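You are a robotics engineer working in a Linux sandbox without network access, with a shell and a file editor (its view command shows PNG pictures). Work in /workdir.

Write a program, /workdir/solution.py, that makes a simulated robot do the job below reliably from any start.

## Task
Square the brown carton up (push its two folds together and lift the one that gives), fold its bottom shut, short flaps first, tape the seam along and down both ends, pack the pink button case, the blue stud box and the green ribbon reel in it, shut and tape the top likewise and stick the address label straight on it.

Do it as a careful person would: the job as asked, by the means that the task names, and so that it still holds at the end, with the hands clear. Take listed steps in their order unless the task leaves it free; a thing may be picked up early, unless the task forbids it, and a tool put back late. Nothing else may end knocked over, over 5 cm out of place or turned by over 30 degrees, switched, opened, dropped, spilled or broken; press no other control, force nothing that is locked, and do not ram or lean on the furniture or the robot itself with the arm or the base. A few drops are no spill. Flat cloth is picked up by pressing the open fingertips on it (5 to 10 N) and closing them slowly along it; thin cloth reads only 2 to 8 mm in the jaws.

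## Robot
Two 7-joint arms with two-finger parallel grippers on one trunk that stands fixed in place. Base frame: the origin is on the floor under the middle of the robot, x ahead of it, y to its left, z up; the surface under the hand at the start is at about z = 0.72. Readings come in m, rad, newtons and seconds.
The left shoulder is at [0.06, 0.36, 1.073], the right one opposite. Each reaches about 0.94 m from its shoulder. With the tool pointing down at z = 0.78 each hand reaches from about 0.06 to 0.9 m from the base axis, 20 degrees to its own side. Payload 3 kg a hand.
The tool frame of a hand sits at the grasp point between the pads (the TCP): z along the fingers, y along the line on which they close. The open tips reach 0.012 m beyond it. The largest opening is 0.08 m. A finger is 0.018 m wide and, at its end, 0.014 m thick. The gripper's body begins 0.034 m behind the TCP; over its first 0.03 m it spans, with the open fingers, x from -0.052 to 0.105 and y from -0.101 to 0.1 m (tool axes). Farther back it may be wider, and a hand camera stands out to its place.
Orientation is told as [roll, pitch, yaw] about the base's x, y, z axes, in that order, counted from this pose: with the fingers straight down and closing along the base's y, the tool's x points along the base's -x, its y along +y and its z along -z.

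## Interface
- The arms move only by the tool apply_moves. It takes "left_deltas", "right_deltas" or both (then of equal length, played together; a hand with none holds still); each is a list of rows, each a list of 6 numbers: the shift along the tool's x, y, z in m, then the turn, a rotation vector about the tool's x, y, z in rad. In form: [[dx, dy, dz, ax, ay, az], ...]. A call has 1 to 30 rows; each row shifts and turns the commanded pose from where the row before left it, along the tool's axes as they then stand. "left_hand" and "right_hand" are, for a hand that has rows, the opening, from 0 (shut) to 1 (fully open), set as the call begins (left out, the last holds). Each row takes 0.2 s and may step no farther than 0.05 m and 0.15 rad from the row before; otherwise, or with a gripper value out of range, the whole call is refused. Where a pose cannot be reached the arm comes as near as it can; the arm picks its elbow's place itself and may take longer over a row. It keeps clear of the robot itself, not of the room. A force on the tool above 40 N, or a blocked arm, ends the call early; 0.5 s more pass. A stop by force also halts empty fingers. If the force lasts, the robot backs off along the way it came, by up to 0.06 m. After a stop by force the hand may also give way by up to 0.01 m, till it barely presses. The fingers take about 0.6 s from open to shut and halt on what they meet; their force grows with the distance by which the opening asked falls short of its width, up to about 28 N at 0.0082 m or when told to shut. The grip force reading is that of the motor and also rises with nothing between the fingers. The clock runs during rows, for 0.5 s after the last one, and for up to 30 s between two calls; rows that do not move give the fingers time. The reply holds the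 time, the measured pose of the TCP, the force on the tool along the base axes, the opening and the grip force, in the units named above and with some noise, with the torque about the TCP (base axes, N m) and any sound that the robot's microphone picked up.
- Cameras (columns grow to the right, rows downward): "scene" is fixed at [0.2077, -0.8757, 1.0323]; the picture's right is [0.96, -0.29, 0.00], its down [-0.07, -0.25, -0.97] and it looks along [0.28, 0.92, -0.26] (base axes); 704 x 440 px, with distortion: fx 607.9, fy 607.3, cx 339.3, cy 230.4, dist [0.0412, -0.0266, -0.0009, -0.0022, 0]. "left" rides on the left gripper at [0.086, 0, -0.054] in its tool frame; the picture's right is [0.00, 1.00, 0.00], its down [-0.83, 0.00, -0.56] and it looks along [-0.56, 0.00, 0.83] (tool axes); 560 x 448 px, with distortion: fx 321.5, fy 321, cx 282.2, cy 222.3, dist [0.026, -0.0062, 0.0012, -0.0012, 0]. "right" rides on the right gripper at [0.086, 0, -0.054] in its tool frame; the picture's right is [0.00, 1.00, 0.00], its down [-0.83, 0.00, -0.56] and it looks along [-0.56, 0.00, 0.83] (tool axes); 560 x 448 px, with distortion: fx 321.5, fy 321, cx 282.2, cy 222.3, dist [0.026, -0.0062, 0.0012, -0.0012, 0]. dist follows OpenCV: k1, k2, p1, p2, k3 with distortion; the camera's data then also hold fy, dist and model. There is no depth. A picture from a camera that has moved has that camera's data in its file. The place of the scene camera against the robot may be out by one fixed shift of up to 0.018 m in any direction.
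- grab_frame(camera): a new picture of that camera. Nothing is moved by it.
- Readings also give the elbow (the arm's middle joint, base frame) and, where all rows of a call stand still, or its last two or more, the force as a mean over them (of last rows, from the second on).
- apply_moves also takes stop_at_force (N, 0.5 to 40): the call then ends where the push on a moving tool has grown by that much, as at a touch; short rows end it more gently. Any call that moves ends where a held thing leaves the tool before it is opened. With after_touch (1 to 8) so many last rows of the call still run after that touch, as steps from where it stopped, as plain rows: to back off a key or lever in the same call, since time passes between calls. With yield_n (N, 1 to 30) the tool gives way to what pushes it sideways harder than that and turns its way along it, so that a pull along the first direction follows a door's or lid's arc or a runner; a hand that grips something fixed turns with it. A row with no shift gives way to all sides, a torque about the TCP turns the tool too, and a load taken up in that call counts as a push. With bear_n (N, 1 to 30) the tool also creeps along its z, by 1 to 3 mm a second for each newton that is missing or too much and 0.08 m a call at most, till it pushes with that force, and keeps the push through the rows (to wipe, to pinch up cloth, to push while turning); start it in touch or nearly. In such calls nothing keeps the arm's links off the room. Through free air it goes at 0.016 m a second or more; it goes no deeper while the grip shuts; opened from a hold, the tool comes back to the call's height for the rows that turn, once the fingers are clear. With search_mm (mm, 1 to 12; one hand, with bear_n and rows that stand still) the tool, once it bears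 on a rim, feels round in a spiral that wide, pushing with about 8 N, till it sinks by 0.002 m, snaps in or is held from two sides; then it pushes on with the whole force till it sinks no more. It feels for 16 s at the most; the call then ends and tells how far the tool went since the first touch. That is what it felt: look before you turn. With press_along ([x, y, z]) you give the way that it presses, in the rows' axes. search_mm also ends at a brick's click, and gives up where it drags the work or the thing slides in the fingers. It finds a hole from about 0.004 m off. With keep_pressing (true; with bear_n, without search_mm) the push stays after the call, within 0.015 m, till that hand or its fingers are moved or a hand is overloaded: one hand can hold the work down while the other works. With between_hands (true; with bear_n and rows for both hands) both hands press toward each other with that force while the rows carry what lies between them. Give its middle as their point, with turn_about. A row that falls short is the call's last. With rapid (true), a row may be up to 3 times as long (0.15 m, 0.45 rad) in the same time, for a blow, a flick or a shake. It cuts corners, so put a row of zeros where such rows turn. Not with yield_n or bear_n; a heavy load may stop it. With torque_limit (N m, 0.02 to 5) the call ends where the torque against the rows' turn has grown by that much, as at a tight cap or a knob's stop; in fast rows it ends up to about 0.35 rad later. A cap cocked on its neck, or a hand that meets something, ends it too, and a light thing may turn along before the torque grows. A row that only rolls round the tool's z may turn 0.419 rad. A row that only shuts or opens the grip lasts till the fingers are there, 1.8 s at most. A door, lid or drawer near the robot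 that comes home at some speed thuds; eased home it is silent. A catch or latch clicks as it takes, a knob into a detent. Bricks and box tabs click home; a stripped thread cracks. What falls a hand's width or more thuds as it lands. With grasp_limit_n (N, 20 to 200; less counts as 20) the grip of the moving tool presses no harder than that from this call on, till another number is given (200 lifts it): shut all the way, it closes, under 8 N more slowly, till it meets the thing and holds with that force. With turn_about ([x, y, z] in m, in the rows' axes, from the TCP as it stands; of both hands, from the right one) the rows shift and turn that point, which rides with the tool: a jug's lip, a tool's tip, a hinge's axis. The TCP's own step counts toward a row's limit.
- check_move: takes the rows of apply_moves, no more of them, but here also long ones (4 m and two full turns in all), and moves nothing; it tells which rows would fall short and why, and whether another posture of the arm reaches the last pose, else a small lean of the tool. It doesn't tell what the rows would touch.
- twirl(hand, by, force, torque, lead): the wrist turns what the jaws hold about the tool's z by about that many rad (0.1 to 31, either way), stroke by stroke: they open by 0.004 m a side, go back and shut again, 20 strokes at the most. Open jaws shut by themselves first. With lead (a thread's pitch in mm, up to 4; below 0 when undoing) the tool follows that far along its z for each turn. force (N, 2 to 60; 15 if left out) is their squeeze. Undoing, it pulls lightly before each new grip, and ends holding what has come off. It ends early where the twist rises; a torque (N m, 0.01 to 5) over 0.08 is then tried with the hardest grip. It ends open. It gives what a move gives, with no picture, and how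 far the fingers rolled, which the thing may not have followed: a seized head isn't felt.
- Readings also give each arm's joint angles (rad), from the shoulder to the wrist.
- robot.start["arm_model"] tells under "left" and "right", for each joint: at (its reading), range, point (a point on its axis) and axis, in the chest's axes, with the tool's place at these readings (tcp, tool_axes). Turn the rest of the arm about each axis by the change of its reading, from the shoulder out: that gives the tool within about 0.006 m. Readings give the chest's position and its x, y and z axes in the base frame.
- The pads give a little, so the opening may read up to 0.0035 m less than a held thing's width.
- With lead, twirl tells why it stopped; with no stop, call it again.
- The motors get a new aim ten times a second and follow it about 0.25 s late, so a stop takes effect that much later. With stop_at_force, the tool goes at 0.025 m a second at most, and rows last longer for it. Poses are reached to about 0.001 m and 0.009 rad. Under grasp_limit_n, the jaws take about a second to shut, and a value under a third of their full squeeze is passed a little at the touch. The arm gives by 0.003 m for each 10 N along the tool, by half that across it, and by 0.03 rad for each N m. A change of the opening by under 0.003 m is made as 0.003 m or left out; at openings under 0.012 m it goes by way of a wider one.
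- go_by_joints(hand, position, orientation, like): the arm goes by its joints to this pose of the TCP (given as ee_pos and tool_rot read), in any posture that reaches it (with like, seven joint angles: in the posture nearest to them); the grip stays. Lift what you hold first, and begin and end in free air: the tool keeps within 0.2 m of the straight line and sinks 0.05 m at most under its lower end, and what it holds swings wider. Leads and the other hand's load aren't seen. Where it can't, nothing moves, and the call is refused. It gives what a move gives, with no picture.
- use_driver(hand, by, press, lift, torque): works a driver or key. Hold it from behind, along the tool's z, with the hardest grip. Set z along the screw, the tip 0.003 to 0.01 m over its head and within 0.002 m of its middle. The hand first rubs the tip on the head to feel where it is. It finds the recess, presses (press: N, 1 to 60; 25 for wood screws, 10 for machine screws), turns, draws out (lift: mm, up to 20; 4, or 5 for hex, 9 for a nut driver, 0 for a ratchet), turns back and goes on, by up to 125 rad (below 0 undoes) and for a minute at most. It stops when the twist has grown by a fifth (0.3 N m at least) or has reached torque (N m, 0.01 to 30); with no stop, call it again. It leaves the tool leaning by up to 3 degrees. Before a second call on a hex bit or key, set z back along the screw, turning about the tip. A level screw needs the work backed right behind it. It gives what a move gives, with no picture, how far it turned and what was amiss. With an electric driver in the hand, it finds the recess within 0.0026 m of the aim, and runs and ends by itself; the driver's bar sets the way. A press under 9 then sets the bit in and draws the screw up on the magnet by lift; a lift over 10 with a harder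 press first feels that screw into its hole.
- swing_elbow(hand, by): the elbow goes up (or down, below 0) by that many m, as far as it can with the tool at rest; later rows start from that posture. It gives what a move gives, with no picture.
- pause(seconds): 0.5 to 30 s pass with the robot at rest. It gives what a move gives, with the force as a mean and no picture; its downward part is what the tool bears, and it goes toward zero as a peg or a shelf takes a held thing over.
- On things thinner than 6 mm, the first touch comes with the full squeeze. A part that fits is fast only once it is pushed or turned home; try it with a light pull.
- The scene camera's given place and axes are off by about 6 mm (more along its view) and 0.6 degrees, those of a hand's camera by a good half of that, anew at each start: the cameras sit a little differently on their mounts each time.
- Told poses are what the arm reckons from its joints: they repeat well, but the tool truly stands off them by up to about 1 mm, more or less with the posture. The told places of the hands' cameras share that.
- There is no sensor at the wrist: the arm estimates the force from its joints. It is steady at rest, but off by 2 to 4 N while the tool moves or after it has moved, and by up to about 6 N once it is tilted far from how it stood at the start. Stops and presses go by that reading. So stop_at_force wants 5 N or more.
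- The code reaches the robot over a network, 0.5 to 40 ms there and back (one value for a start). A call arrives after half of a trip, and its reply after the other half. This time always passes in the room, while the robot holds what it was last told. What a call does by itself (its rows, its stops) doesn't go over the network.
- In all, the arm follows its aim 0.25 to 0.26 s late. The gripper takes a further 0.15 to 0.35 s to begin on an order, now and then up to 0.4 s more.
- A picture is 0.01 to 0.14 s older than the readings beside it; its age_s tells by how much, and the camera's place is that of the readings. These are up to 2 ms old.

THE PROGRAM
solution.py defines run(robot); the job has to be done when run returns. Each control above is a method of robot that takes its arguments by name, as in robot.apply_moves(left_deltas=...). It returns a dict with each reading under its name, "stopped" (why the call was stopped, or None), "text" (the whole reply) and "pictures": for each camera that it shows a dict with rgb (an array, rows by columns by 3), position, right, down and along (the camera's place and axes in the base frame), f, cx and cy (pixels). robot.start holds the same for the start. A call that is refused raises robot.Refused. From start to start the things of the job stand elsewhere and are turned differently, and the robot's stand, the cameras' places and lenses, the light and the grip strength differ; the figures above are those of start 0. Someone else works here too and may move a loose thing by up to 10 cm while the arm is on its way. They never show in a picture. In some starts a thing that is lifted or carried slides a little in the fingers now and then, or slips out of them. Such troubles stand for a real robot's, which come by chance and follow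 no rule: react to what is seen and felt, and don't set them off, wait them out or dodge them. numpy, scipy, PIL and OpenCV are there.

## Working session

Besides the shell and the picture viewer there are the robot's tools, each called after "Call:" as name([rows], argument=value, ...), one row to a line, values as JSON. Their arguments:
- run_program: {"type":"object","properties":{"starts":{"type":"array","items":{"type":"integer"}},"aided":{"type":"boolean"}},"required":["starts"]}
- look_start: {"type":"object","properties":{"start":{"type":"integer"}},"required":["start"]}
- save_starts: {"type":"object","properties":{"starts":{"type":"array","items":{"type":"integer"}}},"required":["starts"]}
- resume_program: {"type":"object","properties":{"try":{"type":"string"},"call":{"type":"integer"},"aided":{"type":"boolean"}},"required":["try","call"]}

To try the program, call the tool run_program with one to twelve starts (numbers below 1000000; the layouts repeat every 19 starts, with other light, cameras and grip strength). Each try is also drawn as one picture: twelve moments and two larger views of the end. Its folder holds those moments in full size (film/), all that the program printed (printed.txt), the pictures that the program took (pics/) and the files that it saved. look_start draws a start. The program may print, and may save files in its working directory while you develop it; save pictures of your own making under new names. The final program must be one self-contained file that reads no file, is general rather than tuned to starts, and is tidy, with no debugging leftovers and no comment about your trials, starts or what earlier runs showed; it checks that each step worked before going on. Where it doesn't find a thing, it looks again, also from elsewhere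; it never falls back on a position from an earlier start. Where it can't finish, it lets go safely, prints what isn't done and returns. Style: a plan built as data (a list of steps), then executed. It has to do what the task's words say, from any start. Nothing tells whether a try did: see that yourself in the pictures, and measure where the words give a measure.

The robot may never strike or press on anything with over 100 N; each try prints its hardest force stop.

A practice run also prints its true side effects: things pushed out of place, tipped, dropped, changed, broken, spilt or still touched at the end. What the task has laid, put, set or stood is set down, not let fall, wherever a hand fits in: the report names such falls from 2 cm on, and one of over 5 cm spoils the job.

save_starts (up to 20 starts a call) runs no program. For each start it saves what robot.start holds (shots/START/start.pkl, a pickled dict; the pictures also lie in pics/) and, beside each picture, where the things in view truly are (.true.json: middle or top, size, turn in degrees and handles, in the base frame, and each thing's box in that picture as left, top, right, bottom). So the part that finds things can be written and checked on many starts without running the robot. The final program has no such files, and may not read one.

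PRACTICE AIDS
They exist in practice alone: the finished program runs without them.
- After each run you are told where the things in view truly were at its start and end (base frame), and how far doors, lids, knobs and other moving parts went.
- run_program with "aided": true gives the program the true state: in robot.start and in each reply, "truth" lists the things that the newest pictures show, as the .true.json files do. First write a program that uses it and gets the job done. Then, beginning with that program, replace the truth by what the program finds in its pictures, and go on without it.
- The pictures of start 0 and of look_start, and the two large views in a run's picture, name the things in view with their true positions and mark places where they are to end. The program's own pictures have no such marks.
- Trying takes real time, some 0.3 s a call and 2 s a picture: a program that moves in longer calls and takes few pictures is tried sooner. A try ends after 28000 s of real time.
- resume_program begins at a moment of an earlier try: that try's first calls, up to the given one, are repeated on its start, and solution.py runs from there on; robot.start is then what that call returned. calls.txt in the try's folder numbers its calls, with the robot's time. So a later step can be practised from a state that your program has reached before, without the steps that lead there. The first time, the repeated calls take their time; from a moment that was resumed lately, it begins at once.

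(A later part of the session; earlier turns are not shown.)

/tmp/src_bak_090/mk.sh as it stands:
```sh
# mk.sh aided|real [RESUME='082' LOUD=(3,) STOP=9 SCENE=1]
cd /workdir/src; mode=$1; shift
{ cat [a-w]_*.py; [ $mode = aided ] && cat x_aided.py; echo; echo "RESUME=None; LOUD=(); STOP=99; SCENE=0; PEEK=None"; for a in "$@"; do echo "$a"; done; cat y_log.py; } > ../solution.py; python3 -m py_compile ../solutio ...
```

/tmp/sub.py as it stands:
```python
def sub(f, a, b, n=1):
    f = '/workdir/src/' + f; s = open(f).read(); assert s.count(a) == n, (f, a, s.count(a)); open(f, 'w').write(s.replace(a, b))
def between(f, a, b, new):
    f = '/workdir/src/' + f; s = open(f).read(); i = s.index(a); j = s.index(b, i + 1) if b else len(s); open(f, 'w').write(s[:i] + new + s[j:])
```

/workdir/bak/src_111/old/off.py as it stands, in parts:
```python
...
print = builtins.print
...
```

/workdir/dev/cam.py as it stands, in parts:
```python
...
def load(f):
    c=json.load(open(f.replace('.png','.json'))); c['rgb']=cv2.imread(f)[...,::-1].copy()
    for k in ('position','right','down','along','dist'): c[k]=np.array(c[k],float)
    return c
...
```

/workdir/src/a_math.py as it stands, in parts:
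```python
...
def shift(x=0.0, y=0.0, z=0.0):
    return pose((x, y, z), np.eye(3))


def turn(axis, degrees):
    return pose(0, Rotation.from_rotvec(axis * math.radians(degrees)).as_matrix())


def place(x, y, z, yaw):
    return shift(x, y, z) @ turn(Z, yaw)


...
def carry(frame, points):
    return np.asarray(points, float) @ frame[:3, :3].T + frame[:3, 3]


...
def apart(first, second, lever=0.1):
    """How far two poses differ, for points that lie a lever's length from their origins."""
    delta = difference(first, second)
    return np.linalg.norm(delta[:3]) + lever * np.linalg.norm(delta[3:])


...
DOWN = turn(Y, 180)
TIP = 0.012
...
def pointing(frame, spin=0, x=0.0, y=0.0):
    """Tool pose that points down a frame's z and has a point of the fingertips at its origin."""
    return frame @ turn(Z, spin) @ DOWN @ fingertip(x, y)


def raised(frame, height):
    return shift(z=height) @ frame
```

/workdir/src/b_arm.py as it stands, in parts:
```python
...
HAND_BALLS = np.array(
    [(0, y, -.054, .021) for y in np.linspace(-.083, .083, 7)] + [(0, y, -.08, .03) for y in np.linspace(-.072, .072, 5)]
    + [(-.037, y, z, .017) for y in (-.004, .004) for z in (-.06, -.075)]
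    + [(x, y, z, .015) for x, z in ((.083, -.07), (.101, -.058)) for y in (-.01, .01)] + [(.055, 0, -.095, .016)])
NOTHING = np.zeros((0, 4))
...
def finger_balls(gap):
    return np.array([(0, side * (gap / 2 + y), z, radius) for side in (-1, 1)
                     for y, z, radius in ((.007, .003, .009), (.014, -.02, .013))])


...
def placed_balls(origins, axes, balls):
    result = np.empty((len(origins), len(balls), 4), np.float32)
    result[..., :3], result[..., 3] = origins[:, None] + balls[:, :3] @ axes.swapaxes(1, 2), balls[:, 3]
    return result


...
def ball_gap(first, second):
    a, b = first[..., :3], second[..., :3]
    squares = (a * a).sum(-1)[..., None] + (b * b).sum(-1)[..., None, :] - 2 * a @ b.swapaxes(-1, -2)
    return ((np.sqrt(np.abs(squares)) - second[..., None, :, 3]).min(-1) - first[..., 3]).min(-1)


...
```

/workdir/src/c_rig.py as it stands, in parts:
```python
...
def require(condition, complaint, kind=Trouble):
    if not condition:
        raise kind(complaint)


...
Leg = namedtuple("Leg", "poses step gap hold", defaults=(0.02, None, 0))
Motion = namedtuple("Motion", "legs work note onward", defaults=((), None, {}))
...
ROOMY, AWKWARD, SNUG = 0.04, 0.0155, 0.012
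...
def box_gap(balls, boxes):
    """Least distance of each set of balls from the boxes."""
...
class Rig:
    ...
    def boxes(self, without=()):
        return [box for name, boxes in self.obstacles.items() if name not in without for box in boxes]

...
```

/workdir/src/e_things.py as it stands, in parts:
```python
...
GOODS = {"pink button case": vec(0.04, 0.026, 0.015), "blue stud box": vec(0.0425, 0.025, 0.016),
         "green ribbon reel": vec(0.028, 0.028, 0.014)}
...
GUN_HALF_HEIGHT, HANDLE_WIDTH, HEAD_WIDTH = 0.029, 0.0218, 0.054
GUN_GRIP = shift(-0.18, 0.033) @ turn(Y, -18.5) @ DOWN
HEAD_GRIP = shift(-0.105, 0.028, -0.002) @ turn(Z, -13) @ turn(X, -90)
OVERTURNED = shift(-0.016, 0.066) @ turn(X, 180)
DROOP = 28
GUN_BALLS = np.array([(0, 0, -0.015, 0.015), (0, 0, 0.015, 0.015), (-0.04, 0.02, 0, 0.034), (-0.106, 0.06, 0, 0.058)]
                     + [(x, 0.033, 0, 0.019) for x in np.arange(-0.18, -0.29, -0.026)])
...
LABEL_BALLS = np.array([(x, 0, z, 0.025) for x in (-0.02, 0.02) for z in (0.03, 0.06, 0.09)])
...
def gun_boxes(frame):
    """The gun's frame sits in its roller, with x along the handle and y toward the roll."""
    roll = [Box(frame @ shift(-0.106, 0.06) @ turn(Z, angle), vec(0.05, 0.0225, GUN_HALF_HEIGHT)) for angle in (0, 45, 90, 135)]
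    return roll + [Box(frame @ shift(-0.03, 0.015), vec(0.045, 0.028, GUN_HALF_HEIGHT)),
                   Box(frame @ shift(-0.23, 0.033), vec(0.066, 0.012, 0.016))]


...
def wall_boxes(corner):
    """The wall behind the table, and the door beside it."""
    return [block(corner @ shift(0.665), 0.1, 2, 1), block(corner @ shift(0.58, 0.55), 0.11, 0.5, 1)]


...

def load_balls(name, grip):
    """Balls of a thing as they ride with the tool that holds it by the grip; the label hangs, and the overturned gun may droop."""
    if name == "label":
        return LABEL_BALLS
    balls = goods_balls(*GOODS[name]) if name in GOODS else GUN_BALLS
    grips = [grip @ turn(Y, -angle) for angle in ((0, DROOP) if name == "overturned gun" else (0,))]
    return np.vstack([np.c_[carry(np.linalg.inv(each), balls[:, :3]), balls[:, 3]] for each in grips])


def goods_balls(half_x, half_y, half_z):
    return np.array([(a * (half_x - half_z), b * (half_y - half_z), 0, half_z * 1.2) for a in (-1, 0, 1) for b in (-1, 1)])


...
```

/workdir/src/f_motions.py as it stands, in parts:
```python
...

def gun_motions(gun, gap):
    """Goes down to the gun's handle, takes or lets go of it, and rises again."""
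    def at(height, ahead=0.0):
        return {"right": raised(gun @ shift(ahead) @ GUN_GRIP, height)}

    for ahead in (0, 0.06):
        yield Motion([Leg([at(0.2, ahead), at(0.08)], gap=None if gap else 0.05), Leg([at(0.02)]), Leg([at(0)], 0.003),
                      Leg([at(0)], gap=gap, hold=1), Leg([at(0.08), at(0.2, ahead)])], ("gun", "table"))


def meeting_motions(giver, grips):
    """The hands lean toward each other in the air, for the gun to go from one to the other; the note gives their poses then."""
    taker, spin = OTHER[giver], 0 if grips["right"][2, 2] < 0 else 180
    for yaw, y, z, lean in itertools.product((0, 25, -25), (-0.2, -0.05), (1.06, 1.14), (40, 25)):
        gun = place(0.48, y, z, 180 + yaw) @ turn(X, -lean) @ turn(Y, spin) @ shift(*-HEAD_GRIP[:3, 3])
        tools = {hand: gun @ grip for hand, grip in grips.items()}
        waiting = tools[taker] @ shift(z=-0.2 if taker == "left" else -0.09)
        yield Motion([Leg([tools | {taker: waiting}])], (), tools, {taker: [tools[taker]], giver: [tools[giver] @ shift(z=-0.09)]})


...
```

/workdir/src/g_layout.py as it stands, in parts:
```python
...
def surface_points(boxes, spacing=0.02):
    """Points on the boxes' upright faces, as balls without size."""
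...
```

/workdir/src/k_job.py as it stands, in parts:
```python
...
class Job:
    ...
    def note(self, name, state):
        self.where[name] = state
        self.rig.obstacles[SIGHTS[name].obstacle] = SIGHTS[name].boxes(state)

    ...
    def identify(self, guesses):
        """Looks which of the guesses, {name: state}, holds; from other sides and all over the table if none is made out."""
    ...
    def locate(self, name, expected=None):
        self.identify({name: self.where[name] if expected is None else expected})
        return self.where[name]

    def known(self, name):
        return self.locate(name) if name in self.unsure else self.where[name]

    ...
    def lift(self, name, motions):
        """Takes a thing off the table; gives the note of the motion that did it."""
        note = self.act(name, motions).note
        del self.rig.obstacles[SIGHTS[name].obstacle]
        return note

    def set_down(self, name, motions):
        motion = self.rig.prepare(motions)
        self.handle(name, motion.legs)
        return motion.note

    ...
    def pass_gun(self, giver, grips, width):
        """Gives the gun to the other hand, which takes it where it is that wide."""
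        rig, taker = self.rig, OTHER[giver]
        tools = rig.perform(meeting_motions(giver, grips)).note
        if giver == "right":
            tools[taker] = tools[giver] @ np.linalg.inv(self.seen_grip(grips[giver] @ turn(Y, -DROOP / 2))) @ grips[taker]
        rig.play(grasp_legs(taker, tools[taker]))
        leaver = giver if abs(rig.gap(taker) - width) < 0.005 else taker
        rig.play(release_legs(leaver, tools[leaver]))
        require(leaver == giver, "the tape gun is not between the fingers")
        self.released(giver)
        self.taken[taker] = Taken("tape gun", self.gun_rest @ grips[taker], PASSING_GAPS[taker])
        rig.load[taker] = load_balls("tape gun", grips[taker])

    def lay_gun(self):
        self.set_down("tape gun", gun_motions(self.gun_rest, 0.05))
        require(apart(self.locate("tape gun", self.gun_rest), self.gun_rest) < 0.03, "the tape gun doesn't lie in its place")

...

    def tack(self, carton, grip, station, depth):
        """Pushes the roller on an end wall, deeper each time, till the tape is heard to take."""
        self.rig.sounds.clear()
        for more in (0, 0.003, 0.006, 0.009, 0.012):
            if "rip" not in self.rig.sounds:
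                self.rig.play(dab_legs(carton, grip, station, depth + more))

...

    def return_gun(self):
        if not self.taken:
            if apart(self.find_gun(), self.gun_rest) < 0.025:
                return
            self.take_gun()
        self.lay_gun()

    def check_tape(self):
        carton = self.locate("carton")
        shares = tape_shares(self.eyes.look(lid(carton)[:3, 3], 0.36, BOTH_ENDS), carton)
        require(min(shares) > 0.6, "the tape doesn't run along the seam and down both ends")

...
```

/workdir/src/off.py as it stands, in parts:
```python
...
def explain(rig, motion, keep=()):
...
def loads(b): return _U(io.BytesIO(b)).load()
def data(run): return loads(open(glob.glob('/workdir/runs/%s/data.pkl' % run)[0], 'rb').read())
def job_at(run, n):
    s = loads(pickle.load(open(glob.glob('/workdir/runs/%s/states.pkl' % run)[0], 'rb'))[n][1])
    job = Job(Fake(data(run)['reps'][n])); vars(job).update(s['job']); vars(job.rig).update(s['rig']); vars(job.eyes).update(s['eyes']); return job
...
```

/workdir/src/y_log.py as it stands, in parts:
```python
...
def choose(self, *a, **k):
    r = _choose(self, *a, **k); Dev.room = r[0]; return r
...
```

View /tmp/m.png

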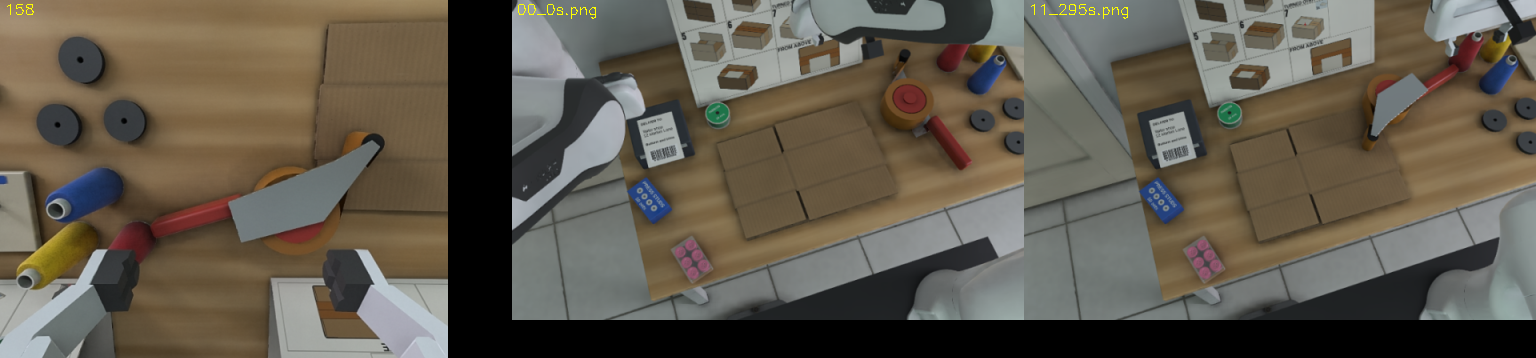

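```bash
cd /workdir/src; cat > /tmp/ed.py <<'E'
exec(open('/tmp/sub.py').read())
sub('e_things.py', '''HEAD_GRIP =''', '''HANDLE_GRIPS = [GUN_GRIP] + [pointing(shift(-0.186, 0.033) @ turn(Y, -lean) @ shift(z=-TIP), 180) for lean in (22, 8)]
HEAD_GRIP =''')
sub('e_things.py', '''[pointing(shift(-0.186, 0.033) @ turn(Y, -lean) @ shift(z=-TIP), 180) for lean in (22, 8)]''', '''[shift(-0.186, 0.033) @ turn(Y, -lean) @ turn(Z, 180) @ DOWN for lean in (22, 8)]''')
between('e_things.py', '''def load_balls(''', '''def goods_balls(''', '''def drooped(grip, angle):
    """A grip on the handle after the gun's nose has sunk; only in GUN_GRIP does the hand's camera prop the handle against that."""
    return grip @ turn(Y, angle * np.sign(grip[0, 0]))


def load_balls(name, grip):
    """Balls of a thing as they ride with the tool that holds it by the grip; the label hangs from the fingers."""
    if name == "label":
        return LABEL_BALLS
    firm = name in GOODS or min(apart(grip, each) for each in (GUN_GRIP, HEAD_GRIP)) < 0.004
    balls = goods_balls(*GOODS[name]) if name in GOODS else GUN_BALLS
    grips = [grip] if firm else [grip, drooped(grip, DROOP)]
    return np.vstack([np.c_[carry(np.linalg.inv(each), balls[:, :3]), balls[:, 3]] for each in grips])


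''')
between('f_motions.py', '''def gun_motions(''', '''def meeting_motions(''', '''def gun_motions(gun, gap, grips=(GUN_GRIP,)):
    """Goes down to the gun's handle, takes or lets go of it, and rises again; the note is the grip."""
    for grip, ahead in itertools.product(grips, (0, 0.06)):
        def at(height, along=0.0):
            return {"right": raised(gun @ shift(along) @ grip, height)}

        yield Motion([Leg([at(0.2, ahead), at(0.08)], gap=None if gap else 0.05), Leg([at(0.02)]), Leg([at(0)], 0.003),
                      Leg([at(0)], gap=gap, hold=1), Leg([at(0.08), at(0.2, ahead)])], ("gun", "table"), grip)


''')
sub('k_job.py', '''grips[giver] @ turn(Y, -DROOP / 2)''', '''drooped(grips[giver], DROOP / 2)''')
between('k_job.py', '''    def lay_gun(self):''', '''    def tack(''', '''    def lay_gun(self, grip):
        self.set_down("tape gun", gun_motions(self.gun_rest, 0.05, [grip]))
        require(apart(self.locate("tape gun", self.gun_rest), self.gun_rest) < 0.03, "the tape gun doesn't lie in its place")

    def restore_gun(self):
        """Lays the gun in its place if it isn't there. If it has fallen on its other side, the left hand helps to turn it over."""
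        frame = self.where["tape gun"]
        if self.identify({"tape gun": frame, "overturned gun": frame @ OVERTURNED}) == "overturned gun":
            grip = self.lift("overturned gun", lambda gun: gun_motions(gun, 0, [OVERTURNED @ each for each in HANDLE_GRIPS]))
            self.pass_gun("right", {"left": HEAD_GRIP, "right": grip}, HEAD_WIDTH)
            self.pass_gun("left", {"left": HEAD_GRIP, "right": GUN_GRIP}, HANDLE_WIDTH)
            self.lay_gun(GUN_GRIP)
        elif apart(self.where["tape gun"], self.gun_rest) > 0.02:
            self.lay_gun(self.lift("tape gun", lambda gun: gun_motions(gun, 0, HANDLE_GRIPS)))

    def take_gun(self):
        self.known("carton")
        self.restore_gun()
        self.lift("tape gun", lambda gun: gun_motions(gun, 0))

''')
between('k_job.py', '''    def return_gun(self):''', '''    def check_tape(''', '''    def return_gun(self):
        if self.taken:
            self.lay_gun(GUN_GRIP)
        else:
            self.restore_gun()

''')
E
python3 /tmp/ed.py; cat > /tmp/a.py <<'E'
exec(open('/workdir/src/off.py').read())
S = pickle.load(open('/workdir/runs/111_start57/states.pkl', 'rb')); n = [k for k in S if loads(S[k][1])['index'] == 7][0]
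job = job_at('111_start57', n); rig = job.rig; rig.obstacles['wall'] = wall_boxes(job.eyes.table)
g = [l for l in data('114_start57')['looks'] if l[1] == 'overturned gun'][0][5].frame; job.note('overturned gun', g); rig.obstacles.pop('carton')
for each in HANDLE_GRIPS:
    r, q, m = rig.choose(gun_motions(g, 0, [OVERTURNED @ each])); print(round(1000 * r), explain(rig, m))
B = lambda T, gap: placed_balls(T[None, :3, 3], T[None, :3, :3], np.vstack([HAND_BALLS, finger_balls(gap), [(0, 0, -.132, .046), (0, 0, -.2, .056)]]))
for each in HANDLE_GRIPS:
    grip = OVERTURNED @ each
    print('hands', [[round(1000 * ball_gap(B(drooped(grip, d), a), B(HEAD_GRIP, b))[0]) for a, b in ((0.022, 0.08), (0.046, 0.055))] for d in (0, 10, 20, 28)], 'nose z', carry(np.linalg.inv(drooped(grip, 28)), (0, 0, 0)) @ (pointing(np.eye(4))[:3, :3].T)[:, 2], carry(np.linalg.inv(grip), (0, 0, 0)) @ (pointing(np.eye(4))[:3, :3].T)[:, 2])
    grips = {'left': HEAD_GRIP, 'right': grip}; rig.load = {'right': load_balls('overturned gun', grip), 'left': NOTHING}; rig.reading['right_finger_gap'] = 0.022
    r, q, m = rig.choose(meeting_motions('right', grips), bearable=SNUG); print(round(1000 * r), explain(rig, m)); rig.load['right'] = NOTHING
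# share of random landings with room, near the rest place
job = job_at('111_start57', n); rig = job.rig; R = np.random.default_rng(1); res = []
while len(res) < 40:
    mid = job.gun_rest @ shift(-0.14, 0.05); f = mid @ place(*R.uniform(-0.09, 0.09, 2), 0, R.uniform(-120, 120)) @ shift(0.14, -0.05)
    if box_gap(surface_points(gun_boxes(f)), rig.boxes(('gun', 'table'))) < 0.003 and box_gap(surface_points(gun_boxes(f)), [b for b in rig.boxes(('gun', 'table')) if b.half[2] > 0.02]) < 0: continue
    job.note('tape gun', f); res.append([round(1000 * rig.choose(gun_motions(f, 0, gs), bearable=SNUG)[0]) for gs in ([GUN_GRIP], HANDLE_GRIPS)])
res = np.array(res); print((res >= 0).mean(0), res[res[:, 1] < 0].tolist())
E
python3 /tmp/a.py
```

```text
-18 -17 r:clutter b53 @55%; 75 r:leaflet b35 @55%
22 22 r:clutter b32 @55%; 80 r:leaflet b41 @55%
38 37 r:clutter b50 @55%; 74 r:leaflet b41 @55%
hands [[28, 22], [29, 21], [28, 21], [28, 21]] nose z -0.14217337671840835 -0.06219171265539805
28 57 r:stand b13 @88%; 72 arms @0% [r m0.06 s0.1]
hands [[14, 14], [23, 23], [33, 26], [32, 26]] nose z -0.15474097751003357 -0.07567053187001424
23 34 r:own @44%; 59 arms @0% [r m0.09 s0.1]
hands [[-7, 4], [9, 12], [19, 19], [28, 26]] nose z -0.11873262096307956 -0.028112966393933216
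40 49 r:own @37%; 76 arms @0%
[0.575 0.775] [[-31, -30], [-14, -7], [-33, -26], [-15, -7], [-15, -15], [-8, -3], [-29, -25], [-35, -31], [-43, -43]]
```

```bash
cd /workdir; ls src; wc -l src/*.py; cat /tmp/e.py; cat src/mk.sh
```

```text
a_math.py
b_arm.py
c_rig.py
d_see.py
dry.py
dry.sh
e_things.py
f_motions.py
g_layout.py
h_eyes.py
k_job.py
lg.sh
mk.sh
off.py
old
sum.sh
truth19.pkl
x_aided.py
y_log.py
   110 src/a_math.py
   174 src/b_arm.py
   375 src/c_rig.py
   235 src/d_see.py
    75 src/dry.py
   161 src/e_things.py
   382 src/f_motions.py
   150 src/g_layout.py
   193 src/h_eyes.py
   504 src/k_job.py
   146 src/off.py
    45 src/x_aided.py
   143 src/y_log.py
  2693 total
def experiment(job):
    rig = job.rig; Dev.step = 1; Dev.n = 155
    S = pickle.load(open('/workdir/runs/111_start57/states.pkl', 'rb')); s = [loads(b) for t, b in S.values() if loads(b)['index'] == 1][0]
    vars(job).update(s['job']); vars(job.eyes).update(s['eyes']); rig.obstacles = s['rig']['obstacles']; rig.obstacles['wall'] = wall_boxes(job.eyes.table)
    job.recover(); Dev.loud = True
    for k in range(3):
        if tried('find', job.find_gun): break
        job.recover()
    print('== upright', Dev.n)
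# mk.sh aided|real [RESUME='082' LOUD=(3,) STOP=9 SCENE=1]
cd /workdir/src; mode=$1; shift
{ cat [a-w]_*.py; cat x_aided.py; echo; echo "RESUME=None; LOUD=(); STOP=99; SCENE=0; PEEK=None"; for a in "$@"; do echo "$a"; done; cat y_log.py; } > ../solution.py; python3 -m py_compile ../solution.py
```

```bash
cd /workdir; cat src/k_job.py
```

```text
# ---------------------------------------------------------------- the steps of the job

Sight = namedtuple("Sight", "obstacle boxes middle distance views")
Taken = namedtuple("Taken", "name tool gap")
GUN_POSES = ("tape gun", "overturned gun")
WIDTHS = {**dict.fromkeys(GUN_POSES, HANDLE_WIDTH), "label": 0.0, **{name: 2 * half[1] for name, half in GOODS.items()}}
BOTH_SIDES = [{"left": (tilt, -left), "right": (tilt, right)}
              for tilt, left, right in ((28, 70, 70), (28, 50, 90), (28, 90, 50), (35, 60, 60), (35, 100, 100), (20, 90, 90))]
BOTH_ENDS = [{"left": (tilt, -left), "right": (tilt, right)} for tilt in (48, 40) for left, right in ((90, 70), (70, 50), (100, 90))]


def from_above(*hands):
    return [{hand: (tilt, -SIDE[hand] * heading)} for tilt in (12, 25) for heading in (0, 45, 90, -45, 135) for hand in hands]


SIGHTS = {
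    "flat carton": Sight("carton", flat_boxes, lambda frame: carry(frame, (0, -0.07, 0)), 0.38, BOTH_SIDES),
    "squared carton": Sight("carton", tube_boxes, lambda frame: carry(frame, (0, 0, 0.09)), 0.36, BOTH_SIDES),
    "lying carton": Sight("carton", lambda frame: tube_boxes(frame, 0.085), lambda frame: carry(frame, (0, 0, 0.09)), 0.36, BOTH_SIDES),
    "carton": Sight("carton", standing_boxes, lambda carton: carry(carton.frame, (0, 0, carton.rim)), 0.33, BOTH_SIDES),
    **dict.fromkeys(GUN_POSES, Sight("gun", gun_boxes, lambda frame: carry(frame, (-0.12, 0.04, 0)), 0.33, from_above("right"))),
    "label": Sight("feeder", feeder_boxes, lambda frame: frame[:3, 3], 0.24, from_above("left")),
    **{name: Sight(name, functools.partial(goods_boxes, name), lambda frame: frame[:3, 3], 0.27, from_above(*HANDS)) for name in GOODS}}


def frame_of(state):
    return state.frame if isinstance(state, Standing) else state


def same_place(name, first, second):
    return second is not None and apart(frame_of(first), frame_of(second), 0 if name == REEL else 0.04) < 0.008


class Job:
    """What is known of the things, and the steps. A step looks first, checks its outcome and may be done again after trouble."""

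    def __init__(self, robot):
        self.rig = Rig(robot)
        self.eyes = Eyes(self.rig)
        self.where, self.unsure, self.taken, self.packed = {}, set(), {}, {}
        self.views, self.attempt = [], 0
        self.places = self.swept = self.gun_rest = self.label_spin = self.label_place = None

    # knowing where things are

    def note(self, name, state):
        self.where[name] = state
        self.rig.obstacles[SIGHTS[name].obstacle] = SIGHTS[name].boxes(state)

    def loose_goods(self):
        return [name for name in GOODS if name in self.rig.obstacles]

    def watch(self):
        """Notices those of the goods that the last views show to be gone from their places."""
        for name in self.loose_goods():
            if is_gone(name, self.views, self.where[name], self.rig.boxes((name, "table"))):
                self.unsure.add(name)

    def identify(self, guesses):
        """Looks which of the guesses, {name: state}, holds; from other sides and all over the table if none is made out."""
        name, guess = next(iter(guesses.items()))
        sight, self.views, state = SIGHTS[name], [], None
        self.note(name, guess)
        for attempt, factor in enumerate((1, 1.3, 1.15)):
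            self.views += self.eyes.look(sight.middle(guess), sight.distance * factor, sight.views[attempt:])
            (_, state), name = max(((recognise(each, self.views, guesses[each]), each) for each in guesses), key=lambda pair: pair[0][0])
            if state is not None:
                break
        if state is None and name in SIGNS:
            state = discover(name, self.eyes.sweep(6), self.eyes.table)
        require(state is not None, f"the {name} is not to be seen")
        self.note(name, state)
        self.watch()
        self.unsure.discard(name)
        return name

    def locate(self, name, expected=None):
        self.identify({name: self.where[name] if expected is None else expected})
        return self.where[name]

    def known(self, name):
        return self.locate(name) if name in self.unsure else self.where[name]

    # going to things, taking them and letting go

    def approach(self, name, motions):
        """Plays the first leg of a motion toward a thing and looks from there; if it is not as thought, begins anew."""
        trusted = False
        for _ in range(4):
            state = self.known(name)
            motion = self.rig.prepare(motions(state))
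            self.rig.play(motion.legs[:1])
            if trusted or same_place(name, state, recognise(name, [*map(self.eyes.view, paths_of(motion.legs))], state)[1]):
                return motion._replace(legs=motion.legs[1:])
            self.rig.play([Leg(motion.legs[0].poses[::-1])])
            trusted = same_place(name, state, self.locate(name))
        raise Trouble(f"the {name} doesn't stay in its place")

    def handle(self, name, legs):
        """Plays legs in which a thing may be taken or let go, and checks that it is between the fingers meanwhile."""
        rig = self.rig
        for leg in legs:
            hand = next(iter(leg.poses[-1]))
            opening = rig.gap(hand)
            rig.play([leg])
            if leg.gap:
                self.released(hand)
            elif name in WIDTHS and (leg.gap == 0 or hand in self.taken):
                require(-0.004 < rig.gap(hand) - WIDTHS[name] < 0.006, f"the {name} is not between the fingers")
                if hand not in self.taken:
                    self.taken[hand] = Taken(name, rig.aim[hand], opening)
                    rig.load[hand] = load_balls(name, np.linalg.inv(self.where[name]) @ rig.aim[hand])

    def act(self, name, motions):
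        motion = self.approach(name, motions)
        self.handle(name, motion.legs)
        return motion

    def lift(self, name, motions):
        """Takes a thing off the table; gives the note of the motion that did it."""
        note = self.act(name, motions).note
        del self.rig.obstacles[SIGHTS[name].obstacle]
        return note

    def set_down(self, name, motions):
        motion = self.rig.prepare(motions)
        self.handle(name, motion.legs)
        return motion.note

    def released(self, hand):
        self.taken.pop(hand, None)
        self.rig.load[hand] = NOTHING

    def recover(self):
        """After trouble: the hands leave the work, what they hold is put back, and no place is trusted any more."""
        rig = self.rig
        self.unsure = set(self.where)
        for hand, (name, _, _) in list(self.taken.items()):
            self.note(name, self.where[name])
            if rig.gap(hand) < WIDTHS[name] / 2:
                self.released(hand)
        rig.back_off(holding=self.taken)
        if self.taken and "carton" in self.where:
            tried("find the carton again", self.locate, "carton")
        for hand, (name, tool, gap) in list(self.taken.items()):
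            if not tried(f"put the {name} back", rig.perform, put_back_motions(hand, tool, gap, SIGHTS[name].obstacle), -0.015):
                rig.put_down(hand)
            self.released(hand)

    # making room

    def survey(self):
        for name, state in self.eyes.survey(30 * self.attempt).items():
            self.note(name, state)
        self.gun_rest = self.where["tape gun"]
        self.places, self.swept = Planner(self.rig).places(*(self.where[name] for name in ("flat carton", "tape gun", "label")))

    def grip_room(self, name, frame):
        return taking_room(self.rig, name, frame)

    def later_room(self, name, frame):
        """The room for taking one of the goods when its turn has come."""
        others = {key: self.rig.obstacles[key] for key in self.loose_goods()[self.loose_goods().index(name) + 1:]}
        return Planner(self.rig).access(name, frame, self.places.work, others)

    def shifts(self, name, start, end, carried):
        """The ways to bring one of the goods to another place: carried just over what lies between, or slid."""
        way = surface_points(sweep_boxes(lambda frame: goods_boxes(name, frame), start, end, 15), 0.01)
        around = self.rig.boxes((name, "table"))
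        needed = min(0.012, box_gap(surface_points(goods_boxes(name, start), 0.01), around) - 0.002)
        free = [lift for lift in (0, 0.025, 0.05, 0.1)[:None if carried else 1] if box_gap(way + (0, 0, lift, 0), around) > needed]
        if free and carried:
            yield from transfer_motions(name, start, end, max(free[0], 0.025))
        if 0 in free and abs(yaw_of(np.linalg.inv(start) @ end)) < 5:
            yield from slide_motions(name, start, end)

    def relocate(self, name, swept, room_at):
        """Brings one of the goods to the nearest place outside the swept room where it can be taken; tells whether there was one."""
        start, carried = self.where[name], self.grip_room(name, self.where[name]) > 0.006
        crowd = [box for key in (*self.loose_goods(), "carton") if key != name for box in self.rig.obstacles[key]]
        spots = (spot for spot in Planner(self.rig).free_spots(name, start, swept, crowd) if any(self.shifts(name, start, spot, carried)))
        for spot in itertools.islice(spots, 60):
            if room_at(name, spot) > 0.011 and self.rig.choose(self.shifts(name, start, spot, carried), enough=SNUG)[0] > 0.006:
                self.act(name, lambda frame: self.shifts(name, frame, spot, carried))
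                self.locate(name, spot)
                return True
        return False

    def loosen(self, name):
        """Slides one of the goods out from where a hand has no room to take it; tells whether it did."""
        return self.grip_room(name, self.known(name)) < 0.007 and self.relocate(name, np.zeros((1, 4)), self.grip_room)

    def make_room(self):
        """Moves those of the goods that are in the way or will be hard to get at, in an order in which that can be done."""
        for _ in range(3 * len(GOODS)):
            frames = {name: self.known(name) for name in self.loose_goods()}
            awkward = [name for name, frame in frames.items()
                       if box_gap(self.swept, goods_boxes(name, frame)) < 0.01 or self.later_room(name, frame) < 0.008]
            if not any(self.relocate(name, self.swept, self.later_room) for name in awkward) and not any(map(self.loosen, awkward)):
                break

    def keep_room(self):
        if self.unsure.intersection(self.loose_goods()) and not self.taken:
            self.make_room()

    # the carton

    def reshape(self, before, after, expected, action):
        """Brings the carton from one form into the next, unless an earlier attempt has done so after all."""
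        guesses = {before: self.where[before], after: expected}
        if not self.attempt or self.identify(guesses) == before:
            action()
            require(self.identify({after: expected, before: self.where[before]}) == after, "the carton is as it was")

    def drag(self):
        for _ in range(3):
            if apart(self.locate("flat carton"), self.places.flat) < 0.008:
                return
            self.act("flat carton", lambda frame: drag_motions(frame, self.places.flat))
            self.note("flat carton", self.places.flat)

    def open_up(self):
        rig = self.rig
        if self.attempt:
            self.drag()
        legs = self.approach("flat carton", square_motions).legs
        flat, over = self.where["flat carton"], len(legs) - 1 - len(OVER_THE_TOP)
        rig.play(legs[:3])
        require((rig.force("left") - rig.force("right")) @ flat[:3, 1] > 5, "the fold has slipped from the fingers")
        rig.play(legs[3:over])
        relief = 0.0
        for angle, leg in zip(OVER_THE_TOP, legs[over:]):
            outward = flat[:3, :3] @ vec(0, -cos(angle), sin(angle))
            relief += np.clip(0.7 * (rig.give("right") @ outward - 0.0045), -0.002, 0.005)
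            rig.play([leg._replace(poses=[{"right": shift(*relief * outward) @ leg.poses[0]["right"]}])])
        rig.wait(6)
        rig.play(legs[-1:])

    def square(self):
        self.reshape("flat carton", "squared carton", self.where["flat carton"] @ SQUARED, self.open_up)

    def stand(self):
        self.reshape("squared carton", "carton", Standing(self.places.work, BOTTOM_UP, 0, 0),
                     lambda: self.act("squared carton", lambda frame: stand_motions(frame, self.places.work)))

    def push_to(self, goal):
        self.act("carton", lambda carton: push_motions(carton, goal))
        require(apart(self.locate("carton", self.where["carton"]._replace(frame=goal)).frame, goal) < 0.025, "the carton didn't go along")

    def fold(self, motions, **flaps):
        """Folds flaps at the work place, to which the carton is first brought back if it has strayed."""
        if apart(self.known("carton").frame, self.places.work) > 0.04:
            self.push_to(self.places.work)
        self.act("carton", motions)
        return self.locate("carton", self.where["carton"]._replace(**flaps))

    def tuck(self):
        require(np.min(self.fold(tuck_motions, short=90).short) > 60, "a short flap stands up")

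    def close(self):
        require(np.min(self.fold(close_motions, long=50).long) > 35, "a long flap stands up")

    def spread(self):
        require(np.max(self.fold(spread_motions, long=SPREAD).long) < -35, "a long flap stands in the way")

    def turn_straight(self):
        self.push_to(turned(self.known("carton").frame, self.places.flip))

    def lay(self):
        self.reshape("carton", "lying carton", self.places.flip,
                     lambda: self.act("carton", lambda carton: lay_motions(carton.frame, self.places.flip)))

    def set_upright(self):
        self.reshape("lying carton", "carton", Standing(self.places.work, UPRIGHT, 0, 0),
                     lambda: self.act("lying carton", lambda frame: raise_motions(frame, self.places.work)))

    # the tape

    def seen_grip(self, expected):
        """How the gun sits in the right hand, as the left hand's camera sees it across the fingers."""
        view, tool, sideways = self.eyes.view("left"), self.rig.measured("right"), turn(X, 90)
        frame = recognise("held gun", [view], tool @ np.linalg.inv(expected) @ sideways, radius=0.03)[1]
        require(frame is not None, "the tape gun doesn't sit right in the hand")
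        return sideways @ np.linalg.inv(frame) @ tool

    def pass_gun(self, giver, grips, width):
        """Gives the gun to the other hand, which takes it where it is that wide."""
        rig, taker = self.rig, OTHER[giver]
        tools = rig.perform(meeting_motions(giver, grips)).note
        if giver == "right":
            tools[taker] = tools[giver] @ np.linalg.inv(self.seen_grip(drooped(grips[giver], DROOP / 2))) @ grips[taker]
        rig.play(grasp_legs(taker, tools[taker]))
        leaver = giver if abs(rig.gap(taker) - width) < 0.005 else taker
        rig.play(release_legs(leaver, tools[leaver]))
        require(leaver == giver, "the tape gun is not between the fingers")
        self.released(giver)
        self.taken[taker] = Taken("tape gun", self.gun_rest @ grips[taker], PASSING_GAPS[taker])
        rig.load[taker] = load_balls("tape gun", grips[taker])

    def lay_gun(self, grip):
        self.set_down("tape gun", gun_motions(self.gun_rest, 0.05, [grip]))
        require(apart(self.locate("tape gun", self.gun_rest), self.gun_rest) < 0.03, "the tape gun doesn't lie in its place")

    def restore_gun(self):
        """Lays the gun in its place if it isn't there. If it has fallen on its other side, the left hand helps to turn it over."""
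        frame = self.where["tape gun"]
        if self.identify({"tape gun": frame, "overturned gun": frame @ OVERTURNED}) == "overturned gun":
            grip = self.lift("overturned gun", lambda gun: gun_motions(gun, 0, [OVERTURNED @ each for each in HANDLE_GRIPS]))
            self.pass_gun("right", {"left": HEAD_GRIP, "right": grip}, HEAD_WIDTH)
            self.pass_gun("left", {"left": HEAD_GRIP, "right": GUN_GRIP}, HANDLE_WIDTH)
            self.lay_gun(GUN_GRIP)
        elif apart(self.where["tape gun"], self.gun_rest) > 0.02:
            self.lay_gun(self.lift("tape gun", lambda gun: gun_motions(gun, 0, HANDLE_GRIPS)))

    def take_gun(self):
        self.known("carton")
        self.restore_gun()
        self.lift("tape gun", lambda gun: gun_motions(gun, 0))

    def tack(self, carton, grip, station, depth):
        """Pushes the roller on an end wall, deeper each time, till the tape is heard to take."""
        self.rig.sounds.clear()
        for more in (0, 0.003, 0.006, 0.009, 0.012):
            if "rip" not in self.rig.sounds:
                self.rig.play(dab_legs(carton, grip, station, depth + more))

    def touch_lid(self, carton, grip):
        """Lowers the roller onto the lid till the tape takes; gives the grip, corrected by how long the gun is felt to be."""
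        rig = self.rig
        rig.sounds.clear()
        for _ in range(3):
            rig.play([Leg(roller_poses(carton, grip, CLIMB[-2:-1]), 0.004)])
            height = (np.linalg.inv(lid(carton)) @ rig.measured("right") @ np.linalg.inv(grip))[2, 3]
            grip = shift(ROLLER - height) @ grip
            if "rip" in rig.sounds:
                return grip
        raise Trouble("the roller doesn't lay tape on the lid")

    def begin_tape(self, carton):
        """Sticks the tape to the near end and draws it up onto the lid; gives the gun's grip."""
        rig = self.rig
        rig.perform(gun_look_motions(carton))
        grip = self.seen_grip(GUN_GRIP)
        *holding, low, high, climb, _, release = rig.prepare(tape_start_motions(carton, grip)).legs
        rig.play(holding)
        for leg, station in zip((low, high), TACK[-2:]):
            rig.play([leg])
            self.tack(carton, grip, station, 0.011)
        require(rig.gap("right") < HANDLE_WIDTH + 0.0018, "the tape gun has turned in the fingers")
        rig.play([climb])
        grip = self.touch_lid(carton, grip)
        rig.play([Leg(roller_poses(carton, grip, CLIMB[-1:]), 0.004), release])
        return grip

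    def roll_tape(self, carton, grip):
        """Rolls along the seam as it now lies, since the flaps may have shifted the carton as they were pressed shut."""
        rig = self.rig
        self.note("carton", carton)
        rig.play(rig.prepare(seam_look_motions(carton, grip), keep=("right",)).legs[:1])
        seen = recognise("carton", [self.eyes.view("left")], carton, radius=0.03)[1]
        self.note("carton", carton._replace(frame=(seen or carton).frame))
        rig.play([Leg(roller_poses(self.where["carton"], grip, ALONG), 0.004)])
        require(rig.sounds.count("rip") > 10, "the tape doesn't take all along the seam")

    def end_tape(self, carton, grip):
        rig = self.rig
        legs = rig.prepare(tape_end_motions(carton, grip), keep=("right",)).legs
        first, last = len(legs) - 4 - len(CUT), len(legs) - 3
        rig.play(legs[:first])
        self.tack(carton, grip, DESCEND[-1], 0.009)
        for leg in legs[first:last]:
            if rig.sounds[-1:] != ["snap"]:
                rig.play([leg])
        rig.play(legs[last:])
        require("snap" in rig.sounds, "the tape is not cut")

    def tape(self):
        carton = self.where["carton"]._replace(short=90, long=90)
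        grip = self.begin_tape(carton)
        self.roll_tape(carton, grip)
        self.end_tape(self.where["carton"], grip)

    def return_gun(self):
        if self.taken:
            self.lay_gun(GUN_GRIP)
        else:
            self.restore_gun()

    def check_tape(self):
        carton = self.locate("carton")
        shares = tape_shares(self.eyes.look(lid(carton)[:3, 3], 0.36, BOTH_ENDS), carton)
        require(min(shares) > 0.6, "the tape doesn't run along the seam and down both ends")

    # the goods and the label

    def seen_packed(self, name):
        carton = self.locate("carton")
        along = place_inside(name, self.views, carton)
        if along is not None:
            self.packed[name] = 1 if along > 0 else -1
            self.rig.obstacles.pop(name, None)
        return along is not None

    def pack(self, name):
        if self.attempt and self.seen_packed(name):
            return
        carton = self.known("carton")
        self.loosen(name)
        hand, grip = self.lift(name, lambda frame: pick_motions(name, frame))
        ends = [end for end in (1, -1) if name == REEL or end not in self.packed.values()]
        self.set_down(name, pack_motions(name, carton, ends, hand, grip))
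        require(self.seen_packed(name), f"the {name} is not in the carton")

    def peel(self):
        self.known("carton")
        self.locate("label")
        self.label_spin = self.act("label", peel_motions).note
        points = carry(self.where["label"], grid(0.005, (-0.02, 0.05), (-0.03, 0.03)))
        require(tint_shares([self.eyes.view("left")], paper, points).filled(0).mean() < 0.4, "the label is still on the feeder")

    def stick(self):
        self.label_place = self.set_down("label", stick_motions(self.where["carton"], self.label_spin))

    def find_label(self):
        self.locate("carton")
        label = recognise("stuck label", self.views, self.label_place, radius=0.06)[1]
        require(label is not None, "the label doesn't lie on the lid")
        return label

    def press(self):
        self.rig.perform(press_motions(self.find_label()))
        askew = (yaw_of(self.find_label()) - yaw_of(self.where["carton"].frame) + 45) % 90 - 45
        require(abs(askew) < 8, f"the label is {abs(askew):.0f} degrees askew")

    def clear_hands(self):
        self.rig.park(*HANDS)


# ---------------------------------------------------------------- the plan and its execution

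Step = namedtuple("Step", "title action arguments back", defaults=((), 0))
ATTEMPTS = 4


def sealing(side):
    return [Step(f"fold the short {side} flaps in", Job.tuck),
            Step(f"fold the long {side} flaps down", Job.close),
            Step("take the tape gun", Job.take_gun),
            Step(f"tape the {side}", Job.tape, back=1),
            Step("put the tape gun back", Job.return_gun),
            Step(f"check the {side} tape", Job.check_tape, back=3)]


PLAN = [
    Step("look the table over", Job.survey),
    Step("move the goods out of the way", Job.make_room),
    Step("slide the flat carton to where there is room", Job.drag),
    Step("square the carton up", Job.square),
    Step("stand it bottom up", Job.stand),
    *sealing("bottom"),
    Step("set the carton straight", Job.turn_straight),
    Step("lay it on its side", Job.lay),
    Step("stand it upright", Job.set_upright),
    Step("spread the long top flaps", Job.spread),
    *(Step(f"pack the {name}", Job.pack, (name,)) for name in GOODS),
    *sealing("top"),
    Step("peel the label off", Job.peel),
    Step("lay the label on the carton", Job.stick, back=1),
    Step("press the label down", Job.press),
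    Step("take the hands away", Job.clear_hands)]


def tried(title, action, *arguments):
    try:
        action(*arguments)
    except Trouble as trouble:
        print(f"Could not {title}: {trouble}")
        return False
    return True


def execute(job, plan):
    """Does the steps in their order. After trouble it takes up again as many steps back as the failed one says."""
    index, failures = 0, [0] * len(plan)
    while index < len(plan) and failures[index] < ATTEMPTS:
        step, job.attempt = plan[index], failures[index]
        if tried(step.title, step.action, job, *step.arguments):
            index += 1
            tried("keep the goods out of the way", job.keep_room) or tried("let go", job.recover)
        else:
            failures[index] += 1
            tried("let go", job.recover)
            index -= step.back if failures[index] < ATTEMPTS else 0
    if index < len(plan):
        tried("take the hands away", job.clear_hands)
        print("Not done:", "; ".join(step.title for step in plan[index:-1]))
    else:
        print("The carton is packed, taped and labelled.")


def run(robot):
    execute(Job(robot), PLAN)
```

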